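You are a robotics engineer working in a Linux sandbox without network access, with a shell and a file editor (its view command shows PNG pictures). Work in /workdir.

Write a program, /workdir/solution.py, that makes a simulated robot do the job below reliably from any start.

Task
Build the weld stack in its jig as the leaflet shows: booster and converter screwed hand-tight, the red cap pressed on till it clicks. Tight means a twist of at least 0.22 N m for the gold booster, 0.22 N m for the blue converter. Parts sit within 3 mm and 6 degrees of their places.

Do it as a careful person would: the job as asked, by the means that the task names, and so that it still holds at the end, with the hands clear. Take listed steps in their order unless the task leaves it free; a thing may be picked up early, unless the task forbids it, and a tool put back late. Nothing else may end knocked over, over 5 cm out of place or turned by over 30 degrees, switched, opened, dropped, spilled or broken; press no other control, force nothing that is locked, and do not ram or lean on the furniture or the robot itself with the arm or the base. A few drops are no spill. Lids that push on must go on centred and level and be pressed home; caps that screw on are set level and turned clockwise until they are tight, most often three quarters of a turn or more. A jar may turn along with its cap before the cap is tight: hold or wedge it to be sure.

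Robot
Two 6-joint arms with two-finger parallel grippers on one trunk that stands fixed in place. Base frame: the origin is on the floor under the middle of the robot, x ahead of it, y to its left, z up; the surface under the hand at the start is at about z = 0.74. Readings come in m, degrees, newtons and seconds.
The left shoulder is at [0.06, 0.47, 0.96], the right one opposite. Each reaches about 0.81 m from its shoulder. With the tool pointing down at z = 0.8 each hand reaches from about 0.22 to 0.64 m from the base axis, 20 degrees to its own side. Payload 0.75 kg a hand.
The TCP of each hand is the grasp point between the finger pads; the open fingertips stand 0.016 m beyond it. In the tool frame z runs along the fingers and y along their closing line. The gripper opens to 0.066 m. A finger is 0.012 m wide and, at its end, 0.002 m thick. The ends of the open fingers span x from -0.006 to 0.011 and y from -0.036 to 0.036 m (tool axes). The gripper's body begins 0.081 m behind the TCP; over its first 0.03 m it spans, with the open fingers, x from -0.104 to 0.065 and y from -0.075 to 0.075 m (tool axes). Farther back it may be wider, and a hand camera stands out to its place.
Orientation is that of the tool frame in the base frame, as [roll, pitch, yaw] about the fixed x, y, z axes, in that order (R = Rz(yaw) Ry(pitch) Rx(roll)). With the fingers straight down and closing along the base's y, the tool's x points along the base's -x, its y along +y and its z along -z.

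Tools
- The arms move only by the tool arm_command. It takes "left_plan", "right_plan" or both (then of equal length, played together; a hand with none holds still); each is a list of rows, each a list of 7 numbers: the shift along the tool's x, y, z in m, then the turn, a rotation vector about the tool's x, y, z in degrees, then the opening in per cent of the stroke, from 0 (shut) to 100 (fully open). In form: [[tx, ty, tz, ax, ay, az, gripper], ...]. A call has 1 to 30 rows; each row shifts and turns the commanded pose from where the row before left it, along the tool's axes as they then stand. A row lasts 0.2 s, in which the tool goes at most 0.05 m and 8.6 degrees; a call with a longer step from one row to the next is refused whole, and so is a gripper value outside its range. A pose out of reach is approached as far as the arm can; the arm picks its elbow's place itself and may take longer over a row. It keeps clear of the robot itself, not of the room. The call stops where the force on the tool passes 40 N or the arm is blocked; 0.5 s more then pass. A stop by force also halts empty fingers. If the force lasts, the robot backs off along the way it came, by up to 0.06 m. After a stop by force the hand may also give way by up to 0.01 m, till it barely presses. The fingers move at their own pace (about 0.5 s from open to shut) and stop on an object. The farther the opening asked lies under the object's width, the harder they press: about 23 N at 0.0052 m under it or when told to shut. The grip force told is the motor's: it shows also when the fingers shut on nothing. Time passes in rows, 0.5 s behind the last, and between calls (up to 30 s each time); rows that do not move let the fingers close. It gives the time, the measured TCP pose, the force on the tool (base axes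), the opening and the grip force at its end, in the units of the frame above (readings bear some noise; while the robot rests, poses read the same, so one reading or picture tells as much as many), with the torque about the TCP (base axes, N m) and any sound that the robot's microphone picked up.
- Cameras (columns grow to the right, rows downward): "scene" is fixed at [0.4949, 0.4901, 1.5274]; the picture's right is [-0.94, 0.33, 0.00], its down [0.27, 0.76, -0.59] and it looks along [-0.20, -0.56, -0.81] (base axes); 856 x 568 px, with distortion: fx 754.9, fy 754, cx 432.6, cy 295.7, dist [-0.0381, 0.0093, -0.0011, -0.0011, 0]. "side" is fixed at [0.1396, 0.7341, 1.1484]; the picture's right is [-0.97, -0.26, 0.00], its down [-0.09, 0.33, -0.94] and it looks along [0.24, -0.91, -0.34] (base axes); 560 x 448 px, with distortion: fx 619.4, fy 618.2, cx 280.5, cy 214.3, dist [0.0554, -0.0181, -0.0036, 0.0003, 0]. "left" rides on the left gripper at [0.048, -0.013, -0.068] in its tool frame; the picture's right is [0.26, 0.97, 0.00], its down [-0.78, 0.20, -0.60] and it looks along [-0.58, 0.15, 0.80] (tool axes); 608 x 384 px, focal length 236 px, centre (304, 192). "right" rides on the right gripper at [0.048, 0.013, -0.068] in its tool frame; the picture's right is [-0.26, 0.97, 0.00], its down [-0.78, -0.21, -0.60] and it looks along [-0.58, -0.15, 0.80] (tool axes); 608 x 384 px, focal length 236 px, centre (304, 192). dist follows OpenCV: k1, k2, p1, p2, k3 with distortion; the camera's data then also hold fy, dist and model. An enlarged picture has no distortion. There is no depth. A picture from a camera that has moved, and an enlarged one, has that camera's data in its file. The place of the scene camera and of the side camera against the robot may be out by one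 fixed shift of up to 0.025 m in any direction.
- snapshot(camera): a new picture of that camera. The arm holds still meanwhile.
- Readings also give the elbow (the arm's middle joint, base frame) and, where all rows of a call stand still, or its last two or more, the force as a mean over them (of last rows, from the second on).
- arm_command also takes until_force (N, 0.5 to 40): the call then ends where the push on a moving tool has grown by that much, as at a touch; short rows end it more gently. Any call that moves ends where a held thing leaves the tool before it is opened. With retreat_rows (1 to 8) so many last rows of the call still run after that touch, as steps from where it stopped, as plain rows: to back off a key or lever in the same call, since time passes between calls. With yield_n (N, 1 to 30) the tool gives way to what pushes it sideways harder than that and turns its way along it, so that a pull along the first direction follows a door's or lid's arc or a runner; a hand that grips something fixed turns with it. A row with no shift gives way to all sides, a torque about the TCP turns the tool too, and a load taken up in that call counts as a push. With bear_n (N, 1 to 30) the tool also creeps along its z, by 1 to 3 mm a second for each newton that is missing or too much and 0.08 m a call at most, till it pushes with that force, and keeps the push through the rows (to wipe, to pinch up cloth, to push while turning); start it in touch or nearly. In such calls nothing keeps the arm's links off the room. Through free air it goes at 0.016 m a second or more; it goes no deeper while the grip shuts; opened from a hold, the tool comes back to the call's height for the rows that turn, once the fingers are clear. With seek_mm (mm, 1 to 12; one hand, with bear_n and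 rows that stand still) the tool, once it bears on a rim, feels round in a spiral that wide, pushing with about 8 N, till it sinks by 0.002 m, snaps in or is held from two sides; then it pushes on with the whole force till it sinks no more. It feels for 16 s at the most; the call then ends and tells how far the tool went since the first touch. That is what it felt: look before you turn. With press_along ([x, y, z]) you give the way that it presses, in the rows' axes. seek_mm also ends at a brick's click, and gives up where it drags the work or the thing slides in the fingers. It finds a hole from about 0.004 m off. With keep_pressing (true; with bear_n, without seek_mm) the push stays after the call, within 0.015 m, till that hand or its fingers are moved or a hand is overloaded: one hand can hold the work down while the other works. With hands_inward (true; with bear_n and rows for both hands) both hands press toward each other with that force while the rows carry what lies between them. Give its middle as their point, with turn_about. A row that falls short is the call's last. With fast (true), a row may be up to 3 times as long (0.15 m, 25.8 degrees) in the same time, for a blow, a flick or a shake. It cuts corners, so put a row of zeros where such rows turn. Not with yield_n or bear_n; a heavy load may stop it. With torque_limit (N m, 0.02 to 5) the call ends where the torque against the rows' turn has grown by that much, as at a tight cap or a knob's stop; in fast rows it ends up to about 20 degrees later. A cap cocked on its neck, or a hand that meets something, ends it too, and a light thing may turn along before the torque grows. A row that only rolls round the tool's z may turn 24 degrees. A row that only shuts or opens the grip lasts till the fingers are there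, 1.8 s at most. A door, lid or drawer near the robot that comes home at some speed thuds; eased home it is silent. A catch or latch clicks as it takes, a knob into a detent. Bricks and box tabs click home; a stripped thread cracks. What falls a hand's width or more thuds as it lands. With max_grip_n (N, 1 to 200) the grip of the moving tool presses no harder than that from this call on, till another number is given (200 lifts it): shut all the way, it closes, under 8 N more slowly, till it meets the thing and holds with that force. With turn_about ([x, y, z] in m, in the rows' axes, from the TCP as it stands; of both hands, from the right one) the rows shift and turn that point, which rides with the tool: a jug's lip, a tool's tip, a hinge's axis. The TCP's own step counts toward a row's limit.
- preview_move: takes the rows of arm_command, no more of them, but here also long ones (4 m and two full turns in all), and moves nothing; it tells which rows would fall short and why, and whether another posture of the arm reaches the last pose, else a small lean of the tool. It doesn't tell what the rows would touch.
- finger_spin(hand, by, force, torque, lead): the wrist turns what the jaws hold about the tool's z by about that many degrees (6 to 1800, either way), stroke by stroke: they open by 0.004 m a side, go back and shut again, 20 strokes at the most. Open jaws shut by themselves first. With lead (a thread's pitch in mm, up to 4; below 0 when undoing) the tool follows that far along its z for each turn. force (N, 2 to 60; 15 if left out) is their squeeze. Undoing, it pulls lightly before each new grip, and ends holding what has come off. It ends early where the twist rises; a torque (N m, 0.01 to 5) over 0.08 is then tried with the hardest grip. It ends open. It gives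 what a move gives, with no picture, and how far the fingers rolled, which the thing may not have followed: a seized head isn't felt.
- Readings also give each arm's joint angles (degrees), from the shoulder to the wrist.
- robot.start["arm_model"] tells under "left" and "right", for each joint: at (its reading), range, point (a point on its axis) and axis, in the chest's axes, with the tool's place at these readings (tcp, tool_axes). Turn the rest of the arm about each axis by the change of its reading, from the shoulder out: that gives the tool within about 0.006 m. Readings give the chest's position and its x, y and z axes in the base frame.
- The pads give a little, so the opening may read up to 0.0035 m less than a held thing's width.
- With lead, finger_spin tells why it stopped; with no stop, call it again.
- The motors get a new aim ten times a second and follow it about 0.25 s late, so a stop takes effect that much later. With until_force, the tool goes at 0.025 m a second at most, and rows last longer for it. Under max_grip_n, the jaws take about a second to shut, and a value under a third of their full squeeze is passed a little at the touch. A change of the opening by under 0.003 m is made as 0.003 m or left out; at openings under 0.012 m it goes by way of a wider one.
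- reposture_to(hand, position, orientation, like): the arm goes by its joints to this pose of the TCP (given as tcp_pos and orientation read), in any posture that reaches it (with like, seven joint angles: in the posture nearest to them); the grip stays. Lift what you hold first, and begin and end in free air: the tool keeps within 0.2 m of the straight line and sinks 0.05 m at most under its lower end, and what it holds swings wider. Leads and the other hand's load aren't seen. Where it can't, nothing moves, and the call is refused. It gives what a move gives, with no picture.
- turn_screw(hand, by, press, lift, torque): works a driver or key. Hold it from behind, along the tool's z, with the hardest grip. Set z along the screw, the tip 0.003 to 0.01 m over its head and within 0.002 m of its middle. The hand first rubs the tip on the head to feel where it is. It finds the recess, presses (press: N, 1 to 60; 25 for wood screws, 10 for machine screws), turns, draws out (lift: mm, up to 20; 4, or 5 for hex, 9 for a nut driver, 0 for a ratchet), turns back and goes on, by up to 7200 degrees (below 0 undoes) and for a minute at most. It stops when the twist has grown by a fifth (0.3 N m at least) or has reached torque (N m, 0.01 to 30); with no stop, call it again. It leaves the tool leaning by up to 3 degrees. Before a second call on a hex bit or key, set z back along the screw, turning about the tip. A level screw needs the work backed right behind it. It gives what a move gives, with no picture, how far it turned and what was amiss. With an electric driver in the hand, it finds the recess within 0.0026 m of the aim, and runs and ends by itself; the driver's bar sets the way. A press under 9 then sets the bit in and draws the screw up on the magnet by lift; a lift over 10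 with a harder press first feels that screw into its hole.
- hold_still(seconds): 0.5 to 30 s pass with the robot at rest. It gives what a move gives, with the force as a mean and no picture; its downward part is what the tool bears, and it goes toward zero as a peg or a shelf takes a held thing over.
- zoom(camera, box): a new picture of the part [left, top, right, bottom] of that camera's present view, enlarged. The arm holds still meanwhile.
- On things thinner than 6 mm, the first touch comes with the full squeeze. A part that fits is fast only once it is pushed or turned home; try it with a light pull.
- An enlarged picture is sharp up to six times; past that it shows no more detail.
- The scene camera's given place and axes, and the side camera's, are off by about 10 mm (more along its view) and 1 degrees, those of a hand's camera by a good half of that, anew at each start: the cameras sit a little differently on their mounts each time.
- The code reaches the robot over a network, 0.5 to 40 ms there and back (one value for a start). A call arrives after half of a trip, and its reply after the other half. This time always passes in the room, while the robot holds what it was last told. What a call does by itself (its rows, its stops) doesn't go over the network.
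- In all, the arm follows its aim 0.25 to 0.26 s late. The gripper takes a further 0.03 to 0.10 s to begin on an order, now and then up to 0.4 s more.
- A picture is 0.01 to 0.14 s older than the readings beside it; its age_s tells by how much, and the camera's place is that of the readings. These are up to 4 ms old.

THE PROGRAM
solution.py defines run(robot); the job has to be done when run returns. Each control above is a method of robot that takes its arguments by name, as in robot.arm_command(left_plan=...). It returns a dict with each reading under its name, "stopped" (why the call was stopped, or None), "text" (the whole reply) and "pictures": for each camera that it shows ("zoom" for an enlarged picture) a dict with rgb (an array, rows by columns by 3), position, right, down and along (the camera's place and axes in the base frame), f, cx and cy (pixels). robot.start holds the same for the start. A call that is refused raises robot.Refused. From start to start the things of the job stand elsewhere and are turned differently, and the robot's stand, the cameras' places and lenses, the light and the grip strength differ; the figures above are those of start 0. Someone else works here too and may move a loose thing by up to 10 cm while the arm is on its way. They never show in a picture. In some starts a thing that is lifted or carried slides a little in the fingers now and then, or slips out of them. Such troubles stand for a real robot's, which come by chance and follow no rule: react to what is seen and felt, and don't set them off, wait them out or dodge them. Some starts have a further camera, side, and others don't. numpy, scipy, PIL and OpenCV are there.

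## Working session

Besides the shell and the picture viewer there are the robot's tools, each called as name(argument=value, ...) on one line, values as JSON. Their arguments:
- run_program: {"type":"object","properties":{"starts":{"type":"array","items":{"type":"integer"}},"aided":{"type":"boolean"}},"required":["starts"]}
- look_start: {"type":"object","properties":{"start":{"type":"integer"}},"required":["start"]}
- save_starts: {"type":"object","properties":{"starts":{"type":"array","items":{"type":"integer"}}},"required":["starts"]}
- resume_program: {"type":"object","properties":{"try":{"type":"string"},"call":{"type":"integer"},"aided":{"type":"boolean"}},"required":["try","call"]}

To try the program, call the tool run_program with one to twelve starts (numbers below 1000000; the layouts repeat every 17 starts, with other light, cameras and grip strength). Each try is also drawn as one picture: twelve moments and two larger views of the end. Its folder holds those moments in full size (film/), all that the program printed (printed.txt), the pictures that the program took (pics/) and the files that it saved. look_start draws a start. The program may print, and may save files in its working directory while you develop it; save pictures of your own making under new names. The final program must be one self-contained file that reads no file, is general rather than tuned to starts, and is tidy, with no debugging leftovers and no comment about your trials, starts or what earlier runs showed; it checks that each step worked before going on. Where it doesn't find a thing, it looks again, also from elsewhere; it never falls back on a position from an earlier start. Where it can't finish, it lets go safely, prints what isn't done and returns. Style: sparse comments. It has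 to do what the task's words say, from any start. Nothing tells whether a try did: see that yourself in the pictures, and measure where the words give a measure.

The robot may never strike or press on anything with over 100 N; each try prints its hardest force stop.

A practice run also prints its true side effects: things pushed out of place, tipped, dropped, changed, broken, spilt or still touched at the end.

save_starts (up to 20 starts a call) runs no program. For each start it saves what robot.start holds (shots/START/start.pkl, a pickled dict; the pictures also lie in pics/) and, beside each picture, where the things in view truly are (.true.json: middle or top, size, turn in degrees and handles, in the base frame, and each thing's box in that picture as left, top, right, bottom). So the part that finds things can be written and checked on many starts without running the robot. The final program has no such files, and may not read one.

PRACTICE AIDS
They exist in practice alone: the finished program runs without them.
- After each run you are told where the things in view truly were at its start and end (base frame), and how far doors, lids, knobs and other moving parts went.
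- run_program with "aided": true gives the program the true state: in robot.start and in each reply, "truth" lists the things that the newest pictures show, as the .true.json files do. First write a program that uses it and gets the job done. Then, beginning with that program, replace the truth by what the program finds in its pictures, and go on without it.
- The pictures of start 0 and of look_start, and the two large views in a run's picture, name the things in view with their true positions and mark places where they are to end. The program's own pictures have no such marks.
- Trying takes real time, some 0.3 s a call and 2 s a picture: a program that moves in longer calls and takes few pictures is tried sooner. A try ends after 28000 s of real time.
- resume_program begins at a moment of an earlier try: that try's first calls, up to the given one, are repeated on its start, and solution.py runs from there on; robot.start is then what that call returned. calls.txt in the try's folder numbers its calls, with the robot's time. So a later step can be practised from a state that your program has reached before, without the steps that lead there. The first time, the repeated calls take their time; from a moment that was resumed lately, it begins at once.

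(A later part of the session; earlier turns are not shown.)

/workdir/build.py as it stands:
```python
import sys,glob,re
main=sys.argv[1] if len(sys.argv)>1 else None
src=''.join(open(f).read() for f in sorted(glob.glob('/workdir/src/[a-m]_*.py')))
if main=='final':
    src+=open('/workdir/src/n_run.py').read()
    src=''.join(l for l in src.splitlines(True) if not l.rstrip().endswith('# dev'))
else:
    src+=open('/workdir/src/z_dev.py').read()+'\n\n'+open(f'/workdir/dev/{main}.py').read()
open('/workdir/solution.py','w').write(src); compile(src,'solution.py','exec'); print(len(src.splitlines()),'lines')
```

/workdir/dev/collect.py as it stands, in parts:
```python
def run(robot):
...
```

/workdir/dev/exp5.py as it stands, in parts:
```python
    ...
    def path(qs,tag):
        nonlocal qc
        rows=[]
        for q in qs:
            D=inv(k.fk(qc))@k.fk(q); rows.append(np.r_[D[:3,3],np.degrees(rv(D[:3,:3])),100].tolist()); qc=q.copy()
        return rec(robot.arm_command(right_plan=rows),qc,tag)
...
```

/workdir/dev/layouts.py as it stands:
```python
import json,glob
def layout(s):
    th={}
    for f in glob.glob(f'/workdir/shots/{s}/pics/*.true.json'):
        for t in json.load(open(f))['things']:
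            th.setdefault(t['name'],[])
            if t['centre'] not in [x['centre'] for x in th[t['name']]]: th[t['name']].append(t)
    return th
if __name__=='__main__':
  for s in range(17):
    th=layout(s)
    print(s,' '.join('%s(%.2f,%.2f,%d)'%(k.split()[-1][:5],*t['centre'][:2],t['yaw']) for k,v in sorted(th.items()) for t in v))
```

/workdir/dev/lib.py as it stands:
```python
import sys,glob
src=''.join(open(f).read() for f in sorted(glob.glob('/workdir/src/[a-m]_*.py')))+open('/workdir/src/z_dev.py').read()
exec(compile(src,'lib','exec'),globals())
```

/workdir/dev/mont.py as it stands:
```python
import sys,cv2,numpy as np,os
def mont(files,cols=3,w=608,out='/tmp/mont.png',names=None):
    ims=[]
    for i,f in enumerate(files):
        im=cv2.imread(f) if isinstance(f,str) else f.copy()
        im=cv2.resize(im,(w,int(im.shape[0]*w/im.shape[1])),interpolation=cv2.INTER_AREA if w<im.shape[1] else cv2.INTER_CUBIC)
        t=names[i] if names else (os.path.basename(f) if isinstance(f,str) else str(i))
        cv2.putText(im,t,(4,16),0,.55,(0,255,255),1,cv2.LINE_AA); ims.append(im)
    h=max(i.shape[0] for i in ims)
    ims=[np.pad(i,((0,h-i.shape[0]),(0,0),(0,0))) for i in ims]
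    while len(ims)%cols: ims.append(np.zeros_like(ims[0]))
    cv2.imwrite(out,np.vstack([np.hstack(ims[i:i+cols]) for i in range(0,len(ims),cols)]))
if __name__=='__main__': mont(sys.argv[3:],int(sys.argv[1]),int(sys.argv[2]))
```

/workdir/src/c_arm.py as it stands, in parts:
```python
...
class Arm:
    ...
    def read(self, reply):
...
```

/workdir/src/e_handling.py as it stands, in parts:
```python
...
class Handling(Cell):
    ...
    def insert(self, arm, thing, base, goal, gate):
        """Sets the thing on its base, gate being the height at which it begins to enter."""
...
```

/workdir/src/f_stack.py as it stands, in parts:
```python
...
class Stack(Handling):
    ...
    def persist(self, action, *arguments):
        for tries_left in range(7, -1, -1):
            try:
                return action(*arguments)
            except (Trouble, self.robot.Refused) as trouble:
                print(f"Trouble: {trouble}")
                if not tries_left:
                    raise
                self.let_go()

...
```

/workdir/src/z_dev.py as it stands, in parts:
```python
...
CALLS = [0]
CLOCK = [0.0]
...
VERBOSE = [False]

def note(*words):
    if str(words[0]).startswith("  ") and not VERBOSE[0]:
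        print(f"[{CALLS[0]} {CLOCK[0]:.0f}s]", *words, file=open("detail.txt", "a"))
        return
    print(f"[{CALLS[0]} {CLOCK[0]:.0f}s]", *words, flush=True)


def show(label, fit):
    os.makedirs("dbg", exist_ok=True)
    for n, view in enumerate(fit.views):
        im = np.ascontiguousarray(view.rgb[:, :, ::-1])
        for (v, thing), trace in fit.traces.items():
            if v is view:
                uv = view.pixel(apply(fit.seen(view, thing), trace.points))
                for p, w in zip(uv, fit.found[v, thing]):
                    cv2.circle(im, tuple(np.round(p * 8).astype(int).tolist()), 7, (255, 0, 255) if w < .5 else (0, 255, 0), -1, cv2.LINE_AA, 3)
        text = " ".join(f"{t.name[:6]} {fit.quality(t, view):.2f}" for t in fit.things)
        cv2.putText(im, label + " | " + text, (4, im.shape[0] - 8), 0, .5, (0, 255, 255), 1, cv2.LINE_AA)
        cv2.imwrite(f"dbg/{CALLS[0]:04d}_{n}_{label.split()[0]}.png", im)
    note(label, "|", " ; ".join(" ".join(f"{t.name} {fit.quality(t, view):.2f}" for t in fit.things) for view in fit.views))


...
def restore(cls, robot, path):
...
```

run_program(starts=[17,18,19,20,21,22,23,24,25,26,27,28])

```text
start 17: the program ran to its end; ended at 95 s after 92 calls; force stops 0; side effects: none; picture: runs/041_start17/film.png
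truly, at the start (base frame, m): silver horn middle [0.361, 0.04, 0.778], turned 89.0 degrees; copper washer middle [0.545, 0.14, 0.756], turned -84.0 degrees; black mounting ring middle [0.323, 0.185, 0.747], turned 24.0 degrees; copper washer middle [0.551, 0.082, 0.756], turned -84.0 degrees; gold booster middle [0.548, -0.131, 0.761], turned -93.0 degrees; blue converter middle [0.45, -0.147, 0.761], turned 111.0 degrees; red dust cap middle [0.361, -0.085, 0.748], turned 89.0 degrees; washer holder middle [0.548, 0.111, 0.749], turned -84.0 degrees; leaflet middle [0.71, -0.041, 0.873], turned -87.0 degrees
truly, at the end (base frame, m): silver horn middle [0.361, 0.04, 0.778], turned 89.0 degrees; copper washer middle [0.545, 0.14, 0.756], turned -84.0 degrees; black mounting ring middle [0.323, 0.185, 0.747], turned 24.0 degrees; copper washer middle [0.551, 0.082, 0.756], turned -84.0 degrees; gold booster middle [0.548, -0.131, 0.761], turned -93.0 degrees; blue converter middle [0.45, -0.147, 0.761], turned 111.0 degrees; red dust cap middle [0.361, -0.085, 0.748], turned 89.0 degrees
[8 7s] fingers | fingertips 0.82
[10 8s] fingers | fingertips 0.82
[15 13s] find jig | jig 0.35
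[18 15s] find jig | jig 0.76
[18 15s] jig | jig 0.77
[21 18s] jig | jig 0.78
[24 21s] jig | jig 0.81
[27 24s] jig | jig 0.81
[30 28s] jig | jig 0.80
[34 32s] jig | jig 0.79
[38 37s] jig | jig 0.81
[41 40s] jig | jig 0.78
[45 46s] jig | jig 0.78
[49 52s] jig | jig 0.78
[52 55s] jig | jig 0.81
[55 58s] jig | jig 0.82
[58 62s] jig | jig 0.82
[62 67s] jig | jig 0.82
[65 71s] jig | jig 0.81
[68 74s] jig | jig 0.79
[72 80s] jig | jig 0.68
[73 83s] chi [0.4, 0.3, 0.4, 0.3, 0.7, 1.5, 1.1, 0.8, 1.2, 0.6, 1.3, 0.8, 0.5, 0.9, 0.7, 0.4, 0.9, 0.5, 0.3]
[78 85s] scene | jig 0.72
[85 90s] scene | jig 0.41
[92 95s] scene | jig 0.70
[92 95s] CHECKPOINT surveyed 92

start 18: the program ran to its end; ended at 92 s after 89 calls; force stops 0; side effects: none; picture: runs/041_start18/film.png
truly, at the start (base frame, m): silver horn middle [0.443, 0.291, 0.778], turned 54.0 degrees; copper washer middle [0.536, 0.268, 0.756], turned -88.0 degrees; black mounting ring middle [0.406, -0.009, 0.747], turned -139.0 degrees; copper washer middle [0.538, 0.21, 0.756], turned -88.0 degrees; gold booster middle [0.503, -0.21, 0.761], turned -4.0 degrees; blue converter middle [0.575, 0.137, 0.761], turned 62.0 degrees; red dust cap middle [0.455, -0.106, 0.748], turned -8.0 degrees
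truly, at the end (base frame, m): silver horn middle [0.443, 0.291, 0.778], turned 54.0 degrees; copper washer middle [0.536, 0.268, 0.756], turned -88.0 degrees; black mounting ring middle [0.406, -0.009, 0.747], turned -139.0 degrees; copper washer middle [0.538, 0.21, 0.756], turned -88.0 degrees; gold booster middle [0.503, -0.21, 0.761], turned -4.0 degrees; blue converter middle [0.575, 0.137, 0.761], turned 62.0 degrees; red dust cap middle [0.455, -0.106, 0.748], turned -8.0 degrees
[8 9s] fingers | fingertips 0.81
[10 10s] fingers | fingertips 0.81
[15 14s] find jig | jig 0.42
[18 17s] find jig | jig 0.81
[18 17s] jig | jig 0.81
[21 19s] jig | jig 0.80
[24 23s] jig | jig 0.82
[27 25s] jig | jig 0.81
[30 29s] jig | jig 0.79
[33 32s] jig | jig 0.81
[36 36s] jig | jig 0.81
[39 40s] jig | jig 0.82
[43 45s] jig | jig 0.82
[47 51s] jig | jig 0.81
[50 55s] jig | jig 0.82
[53 58s] jig | jig 0.82
[56 62s] jig | jig 0.77
[59 65s] jig | jig 0.82
[62 69s] jig | jig 0.82
[65 73s] jig | jig 0.81
[69 78s] jig | jig 0.82
[70 81s] chi [0.8, 0.7, 0.7, 1.4, 0.7, 1.7, 2.1, 4.8, 1.2, 1.9, 1.8, 0.6, 0.5, 0.9, 0.8, 0.8, 0.3, 0.8, 1.1]
[75 83s] scene | jig 0.76
[82 87s] scene | jig 0.80
[89 92s] scene | jig 0.80
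[89 92s] CHECKPOINT surveyed 89

start 19: the program ran to its end; ended at 89 s after 85 calls; force stops 0; side effects: none; picture: runs/041_start19/film.png
truly, at the start (base frame, m): silver horn middle [0.416, 0.075, 0.778], turned 109.0 degrees; copper washer middle [0.504, 0.105, 0.756], turned -86.0 degrees; black mounting ring middle [0.374, -0.221, 0.747], turned -81.0 degrees; copper washer middle [0.508, 0.047, 0.756], turned -86.0 degrees; gold booster middle [0.331, 0.079, 0.761], turned -19.0 degrees; blue converter middle [0.373, -0.09, 0.761], turned -54.0 degrees; red dust cap middle [0.485, -0.277, 0.748], turned 32.0 degrees; washer holder middle [0.506, 0.076, 0.749], turned -86.0 degrees
truly, at the end (base frame, m): silver horn middle [0.416, 0.075, 0.778], turned 109.0 degrees; copper washer middle [0.504, 0.105, 0.756], turned -86.0 degrees; black mounting ring middle [0.374, -0.221, 0.747], turned -81.0 degrees; copper washer middle [0.508, 0.047, 0.756], turned -86.0 degrees; gold booster middle [0.331, 0.079, 0.761], turned -19.0 degrees; blue converter middle [0.373, -0.09, 0.761], turned -54.0 degrees; red dust cap middle [0.485, -0.277, 0.748], turned 32.0 degrees
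[8 8s] fingers | fingertips 0.82
[10 9s] fingers | fingertips 0.82
[15 13s] find jig | jig 0.80
[15 13s] jig | jig 0.81
[18 16s] jig | jig 0.82
[21 20s] jig | jig 0.81
[24 22s] jig | jig 0.79
[27 26s] jig | jig 0.79
[31 31s] jig | jig 0.77
[34 35s] jig | jig 0.81
[37 38s] jig | jig 0.78
[40 41s] jig | jig 0.80
[44 48s] jig | jig 0.79
[47 52s] jig | jig 0.79
[50 55s] jig | jig 0.78
[53 59s] jig | jig 0.78
[56 63s] jig | jig 0.79
[59 67s] jig | jig 0.82
[62 70s] jig | jig 0.79
[65 75s] jig | jig 0.81
[66 77s] chi [0.6, 0.6, 1.0, 0.9, 0.8, 1.1, 1.0, 0.7, 0.8, 0.8, 0.8, 0.7, 0.9, 0.8, 1.8, 0.7, 1.0, 0.7, 1.1]
[71 79s] scene | jig 0.77
[78 84s] scene | jig 0.76
[85 89s] scene | jig 0.77
[85 89s] CHECKPOINT surveyed 85

start 20: the program ran to its end; ended at 95 s after 89 calls; force stops 0; side effects: none; picture: runs/041_start20/film.png
truly, at the start (base frame, m): silver horn middle [0.584, -0.058, 0.778], turned -91.0 degrees; copper washer middle [0.477, 0.273, 0.756], turned -110.0 degrees; black mounting ring middle [0.338, 0.213, 0.747], turned 124.0 degrees; copper washer middle [0.456, 0.219, 0.756], turned -110.0 degrees; gold booster middle [0.352, -0.142, 0.761], turned -53.0 degrees; blue converter middle [0.499, -0.2, 0.761], turned 19.0 degrees; red dust cap middle [0.302, -0.235, 0.748], turned -47.0 degrees; washer holder middle [0.467, 0.246, 0.749], turned -110.0 degrees; leaflet middle [0.726, -0.034, 0.873], turned -92.0 degrees
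truly, at the end (base frame, m): silver horn middle [0.584, -0.058, 0.778], turned -91.0 degrees; copper washer middle [0.477, 0.273, 0.756], turned -110.0 degrees; black mounting ring middle [0.338, 0.213, 0.747], turned 124.0 degrees; copper washer middle [0.456, 0.219, 0.756], turned -110.0 degrees; gold booster middle [0.352, -0.142, 0.761], turned -53.0 degrees; blue converter middle [0.499, -0.2, 0.761], turned 19.0 degrees; red dust cap middle [0.302, -0.235, 0.748], turned -47.0 degrees
[8 8s] fingers | fingertips 0.81
[10 9s] fingers | fingertips 0.81
[15 14s] find jig | jig 0.80
[15 14s] jig | jig 0.80
[18 16s] jig | jig 0.80
[21 20s] jig | jig 0.83
[24 23s] jig | jig 0.82
[27 27s] jig | jig 0.81
[31 32s] jig | jig 0.79
[34 36s] jig | jig 0.81
[37 39s] jig | jig 0.79
[41 45s] jig | jig 0.78
[45 50s] jig | jig 0.79
[48 54s] jig | jig 0.81
[51 57s] jig | jig 0.82
[54 61s] jig | jig 0.81
[58 66s] jig | jig 0.80
[62 71s] jig | jig 0.82
[65 74s] jig | jig 0.80
[69 80s] jig | jig 0.78
[70 83s] chi [0.7, 0.5, 1.1, 1.2, 1.3, 1.2, 0.9, 0.8, 0.6, 0.9, 0.8, 0.7, 1.3, 0.9, 1.0, 0.6, 1.1, 1.0, 1.3]
[75 85s] scene | jig 0.74
[82 90s] scene | jig 0.41
[89 95s] scene | jig 0.73
[89 95s] CHECKPOINT surveyed 89

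start 21: the program ran to its end; ended at 91 s after 88 calls; force stops 0; side effects: none; picture: runs/041_start21/film.png
truly, at the start (base frame, m): silver horn middle [0.352, 0.149, 0.778], turned 86.0 degrees; copper washer middle [0.494, 0.27, 0.756], turned -123.0 degrees; black mounting ring middle [0.345, 0.336, 0.747], turned -3.0 degrees; copper washer middle [0.462, 0.222, 0.756], turned -123.0 degrees; gold booster middle [0.586, 0.13, 0.761], turned -3.0 degrees; blue converter middle [0.506, -0.244, 0.761], turned 43.0 degrees; red dust cap middle [0.38, -0.088, 0.748], turned -142.0 degrees; washer holder middle [0.478, 0.246, 0.749], turned -123.0 degrees; leaflet middle [0.74, 0.024, 0.873], turned -88.0 degrees
truly, at the end (base frame, m): silver horn middle [0.352, 0.149, 0.778], turned 86.0 degrees; copper washer middle [0.494, 0.27, 0.756], turned -123.0 degrees; black mounting ring middle [0.345, 0.336, 0.747], turned -3.0 degrees; copper washer middle [0.462, 0.222, 0.756], turned -123.0 degrees; gold booster middle [0.586, 0.13, 0.761], turned -3.0 degrees; blue converter middle [0.506, -0.244, 0.761], turned 43.0 degrees; red dust cap middle [0.38, -0.088, 0.748], turned -142.0 degrees
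[8 8s] fingers | fingertips 0.82
[10 9s] fingers | fingertips 0.82
[15 13s] find jig | jig 0.80
[15 13s] jig | jig 0.80
[18 16s] jig | jig 0.80
[21 19s] jig | jig 0.82
[24 22s] jig | jig 0.81
[27 25s] jig | jig 0.81
[31 30s] jig | jig 0.80
[34 34s] jig | jig 0.81
[37 37s] jig | jig 0.79
[40 42s] jig | jig 0.80
[44 47s] jig | jig 0.81
[47 51s] jig | jig 0.81
[50 54s] jig | jig 0.79
[53 57s] jig | jig 0.80
[57 62s] jig | jig 0.81
[61 67s] jig | jig 0.82
[64 70s] jig | jig 0.78
[68 76s] jig | jig 0.81
[69 79s] chi [0.6, 0.6, 0.8, 0.5, 2.1, 2.4, 2.4, 1.2, 2.3, 1.1, 1.2, 1.0, 1.1, 1.2, 1.5, 1.0, 0.8, 1.3, 1.6]
[74 81s] scene | jig 0.76
[81 86s] scene | jig 0.77
[88 91s] scene | jig 0.76
[88 91s] CHECKPOINT surveyed 88

start 22: the program ran to its end; ended at 91 s after 88 calls; force stops 0; side effects: none; picture: runs/041_start22/film.png
truly, at the start (base frame, m): silver horn middle [0.295, -0.012, 0.778], turned -139.0 degrees; copper washer middle [0.496, 0.23, 0.756], turned -121.0 degrees; black mounting ring middle [0.375, 0.271, 0.747], turned 139.0 degrees; copper washer middle [0.466, 0.181, 0.756], turned -121.0 degrees; gold booster middle [0.36, -0.201, 0.761], turned 35.0 degrees; blue converter middle [0.295, -0.138, 0.761], turned -174.0 degrees; red dust cap middle [0.513, -0.11, 0.748], turned 55.0 degrees; washer holder middle [0.481, 0.205, 0.749], turned -121.0 degrees; leaflet middle [0.669, -0.029, 0.873], turned -89.0 degrees
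truly, at the end (base frame, m): silver horn middle [0.295, -0.012, 0.778], turned -139.0 degrees; copper washer middle [0.496, 0.23, 0.756], turned -121.0 degrees; black mounting ring middle [0.375, 0.271, 0.747], turned 139.0 degrees; copper washer middle [0.466, 0.181, 0.756], turned -121.0 degrees; gold booster middle [0.36, -0.201, 0.761], turned 35.0 degrees; blue converter middle [0.295, -0.138, 0.761], turned -174.0 degrees; red dust cap middle [0.513, -0.11, 0.748], turned 55.0 degrees
[8 7s] fingers | fingertips 0.81
[10 8s] fingers | fingertips 0.82
[15 13s] find jig | jig 0.76
[15 13s] jig | jig 0.76
[18 15s] jig | jig 0.78
[21 19s] jig | jig 0.78
[24 21s] jig | jig 0.80
[27 25s] jig | jig 0.80
[31 30s] jig | jig 0.79
[34 34s] jig | jig 0.77
[37 37s] jig | jig 0.77
[41 43s] jig | jig 0.78
[45 48s] jig | jig 0.82
[48 52s] jig | jig 0.82
[51 55s] jig | jig 0.83
[54 59s] jig | jig 0.82
[58 64s] jig | jig 0.80
[61 68s] jig | jig 0.81
[64 71s] jig | jig 0.81
[68 77s] jig | jig 0.79
[69 80s] chi [0.3, 0.3, 0.4, 0.4, 0.6, 1.0, 0.4, 0.4, 0.9, 0.7, 0.6, 0.9, 0.9, 1.2, 1.0, 0.6, 0.7, 1.0, 1.5]
[74 82s] scene | jig 0.75
[81 86s] scene | jig 0.76
[88 91s] scene | jig 0.75
[88 91s] CHECKPOINT surveyed 88

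start 23: the program ran to its end; ended at 93 s after 89 calls; force stops 0; side effects: none; picture: runs/041_start23/film.png
truly, at the start (base frame, m): silver horn middle [0.417, 0.245, 0.778], turned 98.0 degrees; copper washer middle [0.536, 0.244, 0.756], turned -88.0 degrees; black mounting ring middle [0.341, 0.138, 0.747], turned 149.0 degrees; copper washer middle [0.538, 0.186, 0.756], turned -88.0 degrees; gold booster middle [0.54, 0.005, 0.761], turned 23.0 degrees; blue converter middle [0.323, -0.061, 0.761], turned 42.0 degrees; red dust cap middle [0.535, -0.31, 0.748], turned 108.0 degrees; washer holder middle [0.537, 0.215, 0.749], turned -88.0 degrees; leaflet middle [0.704, -0.027, 0.873], turned -87.0 degrees
truly, at the end (base frame, m): silver horn middle [0.417, 0.245, 0.778], turned 98.0 degrees; copper washer middle [0.536, 0.244, 0.756], turned -88.0 degrees; black mounting ring middle [0.341, 0.138, 0.747], turned 149.0 degrees; copper washer middle [0.538, 0.186, 0.756], turned -88.0 degrees; gold booster middle [0.54, 0.005, 0.761], turned 23.0 degrees; blue converter middle [0.323, -0.061, 0.761], turned 42.0 degrees; red dust cap middle [0.535, -0.31, 0.748], turned 108.0 degrees
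[8 7s] fingers | fingertips 0.82
[10 8s] fingers | fingertips 0.82
[15 13s] find jig | jig 0.80
[15 13s] jig | jig 0.80
[18 15s] jig | jig 0.82
[21 19s] jig | jig 0.82
[24 21s] jig | jig 0.81
[27 25s] jig | jig 0.79
[31 30s] jig | jig 0.79
[35 34s] jig | jig 0.81
[38 38s] jig | jig 0.79
[42 43s] jig | jig 0.81
[46 49s] jig | jig 0.81
[49 53s] jig | jig 0.81
[52 56s] jig | jig 0.82
[55 60s] jig | jig 0.82
[59 65s] jig | jig 0.82
[62 69s] jig | jig 0.83
[65 72s] jig | jig 0.79
[69 78s] jig | jig 0.82
[70 81s] chi [0.4, 0.4, 0.6, 0.7, 0.5, 1.0, 0.6, 0.7, 0.6, 0.9, 0.9, 0.9, 1.4, 1.3, 1.4, 0.9, 1.3, 1.3, 1.9]
[75 83s] scene | jig 0.80
[82 88s] scene | jig 0.80
[89 92s] scene | jig 0.81
[89 92s] CHECKPOINT surveyed 89

start 24: the program ran to its end; ended at 95 s after 89 calls; force stops 0; side effects: none; picture: runs/041_start24/film.png
truly, at the start (base frame, m): silver horn middle [0.497, -0.033, 0.778], turned -61.0 degrees; copper washer middle [0.391, 0.185, 0.756], turned -74.0 degrees; black mounting ring middle [0.289, 0.161, 0.747], turned 25.0 degrees; copper washer middle [0.406, 0.129, 0.756], turned -74.0 degrees; gold booster middle [0.431, -0.257, 0.761], turned 25.0 degrees; blue converter middle [0.474, -0.139, 0.761], turned 33.0 degrees; red dust cap middle [0.257, -0.338, 0.748], turned 32.0 degrees; washer holder middle [0.399, 0.157, 0.749], turned -74.0 degrees; leaflet middle [0.654, 0.084, 0.873], turned -91.0 degrees
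truly, at the end (base frame, m): silver horn middle [0.497, -0.033, 0.778], turned -61.0 degrees; copper washer middle [0.391, 0.185, 0.756], turned -74.0 degrees; black mounting ring middle [0.289, 0.161, 0.747], turned 25.0 degrees; copper washer middle [0.406, 0.129, 0.756], turned -74.0 degrees; gold booster middle [0.431, -0.257, 0.761], turned 25.0 degrees; blue converter middle [0.474, -0.139, 0.761], turned 33.0 degrees; red dust cap middle [0.257, -0.338, 0.748], turned 32.0 degrees
[8 8s] fingers | fingertips 0.81
[10 9s] fingers | fingertips 0.81
[15 14s] find jig | jig 0.78
[15 14s] jig | jig 0.78
[18 17s] jig | jig 0.79
[21 20s] jig | jig 0.81
[24 23s] jig | jig 0.82
[27 27s] jig | jig 0.81
[31 32s] jig | jig 0.79
[35 36s] jig | jig 0.80
[38 40s] jig | jig 0.77
[42 46s] jig | jig 0.78
[46 51s] jig | jig 0.79
[49 55s] jig | jig 0.81
[52 58s] jig | jig 0.81
[55 62s] jig | jig 0.81
[59 67s] jig | jig 0.80
[62 71s] jig | jig 0.79
[65 74s] jig | jig 0.79
[69 81s] jig | jig 0.80
[70 83s] chi [0.3, 0.5, 0.4, 0.9, 0.6, 1.1, 0.7, 0.4, 0.6, 0.6, 0.6, 0.8, 0.8, 1.3, 1.0, 0.9, 1.4, 1.1, 1.2]
[75 85s] scene | jig 0.74
[82 90s] scene | jig 0.74
[89 95s] scene | jig 0.74
[89 95s] CHECKPOINT surveyed 89

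start 25: the program ran to its end; ended at 89 s after 87 calls; force stops 0; side effects: none; picture: runs/041_start25/film.png
truly, at the start (base frame, m): silver horn middle [0.335, 0.103, 0.778], turned 173.0 degrees; copper washer middle [0.465, 0.099, 0.756], turned -85.0 degrees; black mounting ring middle [0.35, -0.049, 0.747], turned 147.0 degrees; copper washer middle [0.471, 0.042, 0.756], turned -85.0 degrees; gold booster middle [0.576, -0.104, 0.761], turned 120.0 degrees; blue converter middle [0.29, -0.144, 0.761], turned 125.0 degrees; red dust cap middle [0.305, -0.247, 0.748], turned 32.0 degrees; washer holder middle [0.468, 0.071, 0.749], turned -85.0 degrees
truly, at the end (base frame, m): silver horn middle [0.335, 0.103, 0.778], turned 173.0 degrees; copper washer middle [0.465, 0.099, 0.756], turned -85.0 degrees; black mounting ring middle [0.35, -0.049, 0.747], turned 147.0 degrees; copper washer middle [0.471, 0.042, 0.756], turned -85.0 degrees; gold booster middle [0.576, -0.104, 0.761], turned 120.0 degrees; blue converter middle [0.29, -0.144, 0.761], turned 125.0 degrees; red dust cap middle [0.305, -0.247, 0.748], turned 32.0 degrees
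[8 8s] fingers | fingertips 0.82
[10 9s] fingers | fingertips 0.82
[15 13s] find jig | jig 0.73
[15 13s] jig | jig 0.81
[18 16s] jig | jig 0.82
[21 20s] jig | jig 0.83
[24 23s] jig | jig 0.79
[27 27s] jig | jig 0.82
[31 31s] jig | jig 0.79
[35 36s] jig | jig 0.82
[38 39s] jig | jig 0.81
[41 42s] jig | jig 0.82
[45 50s] jig | jig 0.80
[48 53s] jig | jig 0.83
[51 56s] jig | jig 0.82
[54 59s] jig | jig 0.79
[57 63s] jig | jig 0.80
[61 68s] jig | jig 0.82
[64 71s] jig | jig 0.81
[67 75s] jig | jig 0.80
[68 78s] chi [0.4, 0.2, 1.1, 0.6, 0.9, 1.1, 1.1, 1.3, 0.9, 1.5, 0.7, 0.8, 0.9, 0.9, 0.6, 0.3, 0.6, 0.5, 0.7]
[73 80s] scene | jig 0.82
[80 84s] scene | jig 0.82
[87 89s] scene | jig 0.82
[87 89s] CHECKPOINT surveyed 87

start 26: the program ran to its end; ended at 91 s after 86 calls; force stops 0; side effects: none; picture: runs/041_start26/film.png
truly, at the start (base frame, m): silver horn middle [0.343, -0.035, 0.778], turned -10.0 degrees; copper washer middle [0.436, 0.059, 0.756], turned -64.0 degrees; black mounting ring middle [0.313, 0.105, 0.747], turned 68.0 degrees; copper washer middle [0.462, 0.006, 0.756], turned -64.0 degrees; gold booster middle [0.597, -0.435, 0.761], turned 138.0 degrees; blue converter middle [0.575, -0.156, 0.761], turned 48.0 degrees; red dust cap middle [0.393, -0.448, 0.748], turned -61.0 degrees; washer holder middle [0.449, 0.032, 0.749], turned -64.0 degrees
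truly, at the end (base frame, m): silver horn middle [0.343, -0.035, 0.778], turned -10.0 degrees; copper washer middle [0.436, 0.059, 0.756], turned -64.0 degrees; black mounting ring middle [0.313, 0.105, 0.747], turned 68.0 degrees; copper washer middle [0.462, 0.006, 0.756], turned -64.0 degrees; gold booster middle [0.597, -0.435, 0.761], turned 138.0 degrees; blue converter middle [0.575, -0.156, 0.761], turned 48.0 degrees; red dust cap middle [0.393, -0.448, 0.748], turned -61.0 degrees
[8 8s] fingers | fingertips 0.82
[10 10s] fingers | fingertips 0.81
[15 14s] find jig | jig 0.57
[15 14s] jig | jig 0.80
[18 17s] jig | jig 0.81
[21 21s] jig | jig 0.82
[24 24s] jig | jig 0.81
[27 28s] jig | jig 0.82
[31 32s] jig | jig 0.79
[34 36s] jig | jig 0.81
[37 39s] jig | jig 0.80
[41 46s] jig | jig 0.81
[45 51s] jig | jig 0.82
[48 54s] jig | jig 0.83
[51 57s] jig | jig 0.82
[54 61s] jig | jig 0.80
[57 65s] jig | jig 0.80
[60 68s] jig | jig 0.83
[63 72s] jig | jig 0.81
[66 76s] jig | jig 0.82
[67 79s] chi [0.3, 0.4, 0.8, 0.4, 0.6, 1.0, 0.8, 0.7, 0.6, 0.8, 1.0, 0.3, 0.7, 0.8, 0.9, 0.7, 0.6, 0.4, 0.7]
[72 81s] scene | jig 0.79
[79 85s] scene | jig 0.79
[86 91s] scene | jig 0.78
[86 91s] CHECKPOINT surveyed 86

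start 27: the program ran to its end; ended at 91 s after 88 calls; force stops 0; side effects: none; picture: runs/041_start27/film.png
truly, at the start (base frame, m): silver horn middle [0.347, -0.022, 0.778], turned 133.0 degrees; copper washer middle [0.551, 0.15, 0.756], turned -72.0 degrees; black mounting ring middle [0.344, 0.117, 0.747], turned 55.0 degrees; copper washer middle [0.568, 0.094, 0.756], turned -72.0 degrees; gold booster middle [0.415, -0.285, 0.761], turned -106.0 degrees; blue converter middle [0.572, -0.207, 0.761], turned -116.0 degrees; red dust cap middle [0.36, -0.17, 0.748], turned -32.0 degrees; washer holder middle [0.56, 0.122, 0.749], turned -72.0 degrees; leaflet middle [0.725, -0.013, 0.873], turned -88.0 degrees
truly, at the end (base frame, m): silver horn middle [0.347, -0.022, 0.778], turned 133.0 degrees; copper washer middle [0.551, 0.15, 0.756], turned -72.0 degrees; black mounting ring middle [0.344, 0.117, 0.747], turned 55.0 degrees; copper washer middle [0.568, 0.094, 0.756], turned -72.0 degrees; gold booster middle [0.415, -0.285, 0.761], turned -106.0 degrees; blue converter middle [0.572, -0.207, 0.761], turned -116.0 degrees; red dust cap middle [0.36, -0.17, 0.748], turned -32.0 degrees
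[8 8s] fingers | fingertips 0.81
[10 9s] fingers | fingertips 0.81
[15 14s] find jig | jig 0.79
[15 14s] jig | jig 0.79
[18 16s] jig | jig 0.80
[21 20s] jig | jig 0.82
[24 23s] jig | jig 0.77
[27 26s] jig | jig 0.79
[31 31s] jig | jig 0.80
[34 35s] jig | jig 0.81
[37 38s] jig | jig 0.77
[41 44s] jig | jig 0.82
[45 50s] jig | jig 0.81
[48 53s] jig | jig 0.82
[51 56s] jig | jig 0.78
[54 60s] jig | jig 0.78
[58 64s] jig | jig 0.80
[62 69s] jig | jig 0.83
[65 72s] jig | jig 0.80
[68 77s] jig | jig 0.81
[69 79s] chi [0.5, 0.7, 0.6, 0.6, 0.3, 0.6, 0.9, 0.4, 1.1, 1.0, 1.0, 0.7, 0.5, 0.5, 0.8, 0.5, 0.6, 0.6, 0.6]
[74 81s] scene | jig 0.76
[81 86s] scene | jig 0.76
[88 91s] scene | jig 0.76
[88 91s] CHECKPOINT surveyed 88

start 28: the program ran to its end; ended at 99 s after 96 calls; force stops 0; side effects: none; picture: runs/041_start28/film.png
truly, at the start (base frame, m): silver horn middle [0.466, 0.306, 0.778], turned -34.0 degrees; copper washer middle [0.626, 0.204, 0.756], turned -98.0 degrees; black mounting ring middle [0.304, 0.096, 0.747], turned 81.0 degrees; copper washer middle [0.617, 0.146, 0.756], turned -98.0 degrees; gold booster middle [0.495, -0.149, 0.761], turned 66.0 degrees; blue converter middle [0.315, -0.129, 0.761], turned -177.0 degrees; red dust cap middle [0.427, -0.11, 0.748], turned -177.0 degrees; washer holder middle [0.621, 0.175, 0.749], turned -98.0 degrees
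truly, at the end (base frame, m): silver horn middle [0.466, 0.306, 0.778], turned -34.0 degrees; copper washer middle [0.626, 0.204, 0.756], turned -98.0 degrees; black mounting ring middle [0.304, 0.096, 0.747], turned 81.0 degrees; copper washer middle [0.617, 0.146, 0.756], turned -98.0 degrees; gold booster middle [0.495, -0.149, 0.761], turned 66.0 degrees; blue converter middle [0.315, -0.129, 0.761], turned -177.0 degrees; red dust cap middle [0.427, -0.11, 0.748], turned -177.0 degrees
[8 7s] fingers | fingertips 0.82
[10 9s] fingers | fingertips 0.82
[15 13s] find jig | jig 0.42
[18 15s] find jig | jig 0.43
[23 20s] find jig | jig 0.79
[23 20s] jig | jig 0.79
[26 23s] jig | jig 0.78
[29 26s] jig | jig 0.79
[32 29s] jig | jig 0.82
[35 32s] jig | jig 0.81
[39 37s] jig | jig 0.81
[42 42s] jig | jig 0.81
[45 45s] jig | jig 0.79
[49 51s] jig | jig 0.76
[53 56s] jig | jig 0.79
[56 59s] jig | jig 0.82
[59 62s] jig | jig 0.83
[62 66s] jig | jig 0.82
[66 71s] jig | jig 0.80
[69 75s] jig | jig 0.83
[72 78s] jig | jig 0.79
[76 84s] jig | jig 0.78
[77 87s] chi [0.7, 0.4, 0.7, 0.7, 0.6, 1.2, 1.0, 0.5, 1.2, 0.7, 1.2, 0.8, 0.7, 0.8, 0.9, 0.6, 0.9, 0.8, 0.9]
[82 89s] scene | jig 0.82
[89 94s] scene | jig 0.81
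[96 99s] scene | jig 0.81
[96 99s] CHECKPOINT surveyed 96
```

```bash
cd /workdir && python3 - <<'EOF'
p='/workdir/src/z_dev.py'
s=open(p).read()
a=s.index('def note('); b=s.index('def show(')
s=s[:a]+'''def note(*words):
    line = " ".join([f"[{CALLS[0]} {CLOCK[0]:.0f}s]", *map(str, words)])
    if VERBOSE[0]:
        print(line)
    if VERBOSE[0] is None or os.getcwd() == "/workdir":
        return
    print(line, file=open("detail.txt", "a"))
    if not str(words[0]).startswith("  "):
        print(line, file=open("log.txt", "a"))


'''+s[b:]
open(p,'w').write(s)
p='/workdir/src/f_stack.py'
s=open(p).read()
s=s.replace('''                print(f"Trouble: {trouble}")
''','''                print(f"Trouble: {trouble}")
                note("TROUBLE", trouble)  # dev
''')
open(p,'w').write(s)
EOF
python3 build.py collect
```

```text
1721 lines
```

run_program(starts=[29,30,31,32,33])

```text
start 29: the program ran to its end; ended at 92 s after 88 calls; force stops 0; side effects: none; picture: runs/042_start29/film.png
truly, at the start (base frame, m): silver horn middle [0.433, 0.172, 0.778], turned -100.0 degrees; copper washer middle [0.548, 0.132, 0.756], turned -87.0 degrees; black mounting ring middle [0.312, 0.062, 0.747], turned -103.0 degrees; copper washer middle [0.552, 0.074, 0.756], turned -87.0 degrees; gold booster middle [0.55, -0.057, 0.761], turned -38.0 degrees; blue converter middle [0.521, -0.208, 0.761], turned -55.0 degrees; red dust cap middle [0.466, -0.288, 0.748], turned 125.0 degrees; washer holder middle [0.55, 0.103, 0.749], turned -87.0 degrees
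truly, at the end (base frame, m): silver horn middle [0.433, 0.172, 0.778], turned -100.0 degrees; copper washer middle [0.548, 0.132, 0.756], turned -87.0 degrees; black mounting ring middle [0.312, 0.062, 0.747], turned -103.0 degrees; copper washer middle [0.552, 0.074, 0.756], turned -87.0 degrees; gold booster middle [0.55, -0.057, 0.761], turned -38.0 degrees; blue converter middle [0.521, -0.208, 0.761], turned -55.0 degrees; red dust cap middle [0.466, -0.288, 0.748], turned 125.0 degrees

start 30: the program ran to its end; ended at 89 s after 86 calls; force stops 0; side effects: none; picture: runs/042_start30/film.png
truly, at the start (base frame, m): silver horn middle [0.348, 0.033, 0.778], turned 169.0 degrees; copper washer middle [0.441, 0.171, 0.756], turned -90.0 degrees; black mounting ring middle [0.574, -0.037, 0.747], turned -54.0 degrees; copper washer middle [0.441, 0.113, 0.756], turned -90.0 degrees; gold booster middle [0.307, -0.188, 0.761], turned 88.0 degrees; blue converter middle [0.393, -0.161, 0.761], turned 161.0 degrees; red dust cap middle [0.556, -0.127, 0.748], turned 26.0 degrees; washer holder middle [0.441, 0.142, 0.749], turned -90.0 degrees; leaflet middle [0.734, -0.11, 0.873], turned -90.0 degrees
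truly, at the end (base frame, m): silver horn middle [0.348, 0.033, 0.778], turned 169.0 degrees; copper washer middle [0.441, 0.171, 0.756], turned -90.0 degrees; black mounting ring middle [0.574, -0.037, 0.747], turned -54.0 degrees; copper washer middle [0.441, 0.113, 0.756], turned -90.0 degrees; gold booster middle [0.307, -0.188, 0.761], turned 88.0 degrees; blue converter middle [0.393, -0.161, 0.761], turned 161.0 degrees; red dust cap middle [0.556, -0.127, 0.748], turned 26.0 degrees

start 31: the program ran to its end; ended at 93 s after 90 calls; force stops 0; side effects: none; picture: runs/042_start31/film.png
truly, at the start (base frame, m): silver horn middle [0.33, -0.057, 0.778], turned 50.0 degrees; copper washer middle [0.465, 0.253, 0.756], turned -126.0 degrees; black mounting ring middle [0.335, 0.049, 0.747], turned 98.0 degrees; copper washer middle [0.431, 0.206, 0.756], turned -126.0 degrees; gold booster middle [0.289, -0.282, 0.761], turned -139.0 degrees; blue converter middle [0.575, -0.101, 0.761], turned -95.0 degrees; red dust cap middle [0.557, 0.096, 0.748], turned -77.0 degrees; washer holder middle [0.448, 0.23, 0.749], turned -126.0 degrees; leaflet middle [0.734, -0.01, 0.873], turned -90.0 degrees
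truly, at the end (base frame, m): silver horn middle [0.33, -0.057, 0.778], turned 50.0 degrees; copper washer middle [0.465, 0.253, 0.756], turned -126.0 degrees; black mounting ring middle [0.335, 0.049, 0.747], turned 98.0 degrees; copper washer middle [0.431, 0.206, 0.756], turned -126.0 degrees; gold booster middle [0.289, -0.282, 0.761], turned -139.0 degrees; blue converter middle [0.575, -0.101, 0.761], turned -95.0 degrees; red dust cap middle [0.557, 0.096, 0.748], turned -77.0 degrees

start 32: the program ran to its end; ended at 138 s after 139 calls; force stops 0; side effects: none; picture: runs/042_start32/film.png
truly, at the start (base frame, m): silver horn middle [0.36, 0.105, 0.778], turned 164.0 degrees; copper washer middle [0.56, 0.158, 0.756], turned -97.0 degrees; black mounting ring middle [0.387, 0.221, 0.747], turned 178.0 degrees; copper washer middle [0.553, 0.101, 0.756], turned -97.0 degrees; gold booster middle [0.385, -0.385, 0.761], turned -118.0 degrees; blue converter middle [0.608, -0.141, 0.761], turned 36.0 degrees; red dust cap middle [0.484, -0.353, 0.748], turned 85.0 degrees; washer holder middle [0.557, 0.129, 0.749], turned -97.0 degrees
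truly, at the end (base frame, m): silver horn middle [0.36, 0.105, 0.778], turned 164.0 degrees; copper washer middle [0.56, 0.158, 0.756], turned -97.0 degrees; black mounting ring middle [0.387, 0.221, 0.747], turned 178.0 degrees; copper washer middle [0.553, 0.101, 0.756], turned -97.0 degrees; gold booster middle [0.385, -0.385, 0.761], turned -118.0 degrees; blue converter middle [0.608, -0.141, 0.761], turned 36.0 degrees; red dust cap middle [0.484, -0.353, 0.748], turned 85.0 degrees
Trouble: no free way for the right arm

start 33: the program ran to its end; ended at 94 s after 88 calls; force stops 0; side effects: none; picture: runs/042_start33/film.png
truly, at the start (base frame, m): silver horn middle [0.496, 0.246, 0.778], turned -123.0 degrees; copper washer middle [0.498, 0.125, 0.756], turned -79.0 degrees; black mounting ring middle [0.262, 0.202, 0.747], turned 10.0 degrees; copper washer middle [0.508, 0.068, 0.756], turned -79.0 degrees; gold booster middle [0.288, -0.086, 0.761], turned -125.0 degrees; blue converter middle [0.518, -0.161, 0.761], turned 146.0 degrees; red dust cap middle [0.405, -0.215, 0.748], turned -134.0 degrees; washer holder middle [0.503, 0.096, 0.749], turned -79.0 degrees; leaflet middle [0.676, -0.116, 0.873], turned -90.0 degrees
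truly, at the end (base frame, m): silver horn middle [0.496, 0.246, 0.778], turned -123.0 degrees; copper washer middle [0.498, 0.125, 0.756], turned -79.0 degrees; black mounting ring middle [0.262, 0.202, 0.747], turned 10.0 degrees; copper washer middle [0.508, 0.068, 0.756], turned -79.0 degrees; gold booster middle [0.288, -0.086, 0.761], turned -125.0 degrees; blue converter middle [0.518, -0.161, 0.761], turned 146.0 degrees; red dust cap middle [0.405, -0.215, 0.748], turned -134.0 degrees
```

```bash
cd /workdir && cat runs/042_start32/log.txt | head -40 | cut -c1-150 | tr '\n' ';'; cat > dev/sv.py <<'EOF'
exec(open('/workdir/dev/lib.py').read())
import glob
sys.path.insert(0,'/workdir/dev')
from layouts import layout
NAMES={'horn':'silver horn','booster':'gold booster','converter':'blue converter','ring':'black mounting ring','cap':'red dust cap','holder':'washer holder'}
class NoRobot:
    class Refused(Exception): pass
def load(s):
    p=glob.glob(f'/workdir/runs/04[12]_start{s}/ck_*.pkl')[0]
    job=restore(Stack,NoRobot(),p)
    for sv in job.surveys:
        for v in sv: v.image=v.image.astype(np.float32)
    return job
def truth(s):
    th=layout(s%17); return {k:th[v][0] for k,v in NAMES.items() if v in th}
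EOF
python3 - <<'EOF'
exec(open('/workdir/dev/sv.py').read())
ims=[]
for s in (18,20,24,26,28,32):
    job=load(s)
    for v in job.surveys[0]:
        f=f'/tmp/sv_{s}_{len(ims)}.png'; cv2.imwrite(f,v.rgb[:,:,::-1]); ims.append(f)
print(' '.join(ims))
import subprocess; subprocess.run(['python3','dev/mont.py','3','500']+ims)
EOF
```

```text
[8 8s] fingers | fingertips 0.82;[10 9s] fingers | fingertips 0.82;[15 13s] find jig | jig 0.43;[18 15s] find jig | jig 0.46;[23 20s] find jig | jig 0.46;[26 22s] find jig | jig 0.33;[32 28s] find jig | jig 0.41;[35 31s] find jig | jig 0.77;[35 31s] jig | jig 0.76;[38 33s] jig | jig 0.80;[38 33s] TROUBLE no free way for the right arm;[50 49s] fingers | fingertips 0.82;[52 51s] fingers | fingertips 0.82;[57 55s] find jig | jig 0.46;[60 57s] find jig | jig 0.48;[65 61s] find jig | jig 0.57;[65 61s] jig | jig 0.78;[68 64s] jig | jig 0.80;[71 67s] jig | jig 0.80;[74 70s] jig | jig 0.77;[77 74s] jig | jig 0.78;[81 79s] jig | jig 0.78;[85 84s] jig | jig 0.80;[88 87s] jig | jig 0.78;[92 92s] jig | jig 0.82;[96 97s] jig | jig 0.77;[99 100s] jig | jig 0.80;[102 103s] jig | jig 0.82;[105 107s] jig | jig 0.81;[109 111s] jig | jig 0.79;[113 116s] jig | jig 0.81;[116 119s] jig | jig 0.77;[119 124s] jig | jig 0.78;[120 127s] chi [0.2, 0.3, 1.2, 0.8, 0.3, 0.3, 2.2, 0.9, 0.9, 1.4, 1.2, 0.6, 0.7, 1.0, 0.8, 0.9, 1.1, 1.4, 0.8, 1.2, 0.8, 0.8, 1.2];[125 129s] scene | jig 0.79;[132 133s] scene | jig 0.79;[139 138s] scene | jig 0.79;[139 138s] CHECKPOINT surveyed 139;/tmp/sv_18_0.png /tmp/sv_18_1.png /tmp/sv_18_2.png /tmp/sv_20_3.png /tmp/sv_20_4.png /tmp/sv_20_5.png /tmp/sv_24_6.png /tmp/sv_24_7.png /tmp/sv_24_8.png /tmp/sv_26_9.png /tmp/sv_26_10.png /tmp/sv_26_11.png /tmp/sv_28_12.png /tmp/sv_28_13.png /tmp/sv_28_14.png /tmp/sv_32_15.png /tmp/sv_32_16.png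 /tmp/sv_32_17.png
```

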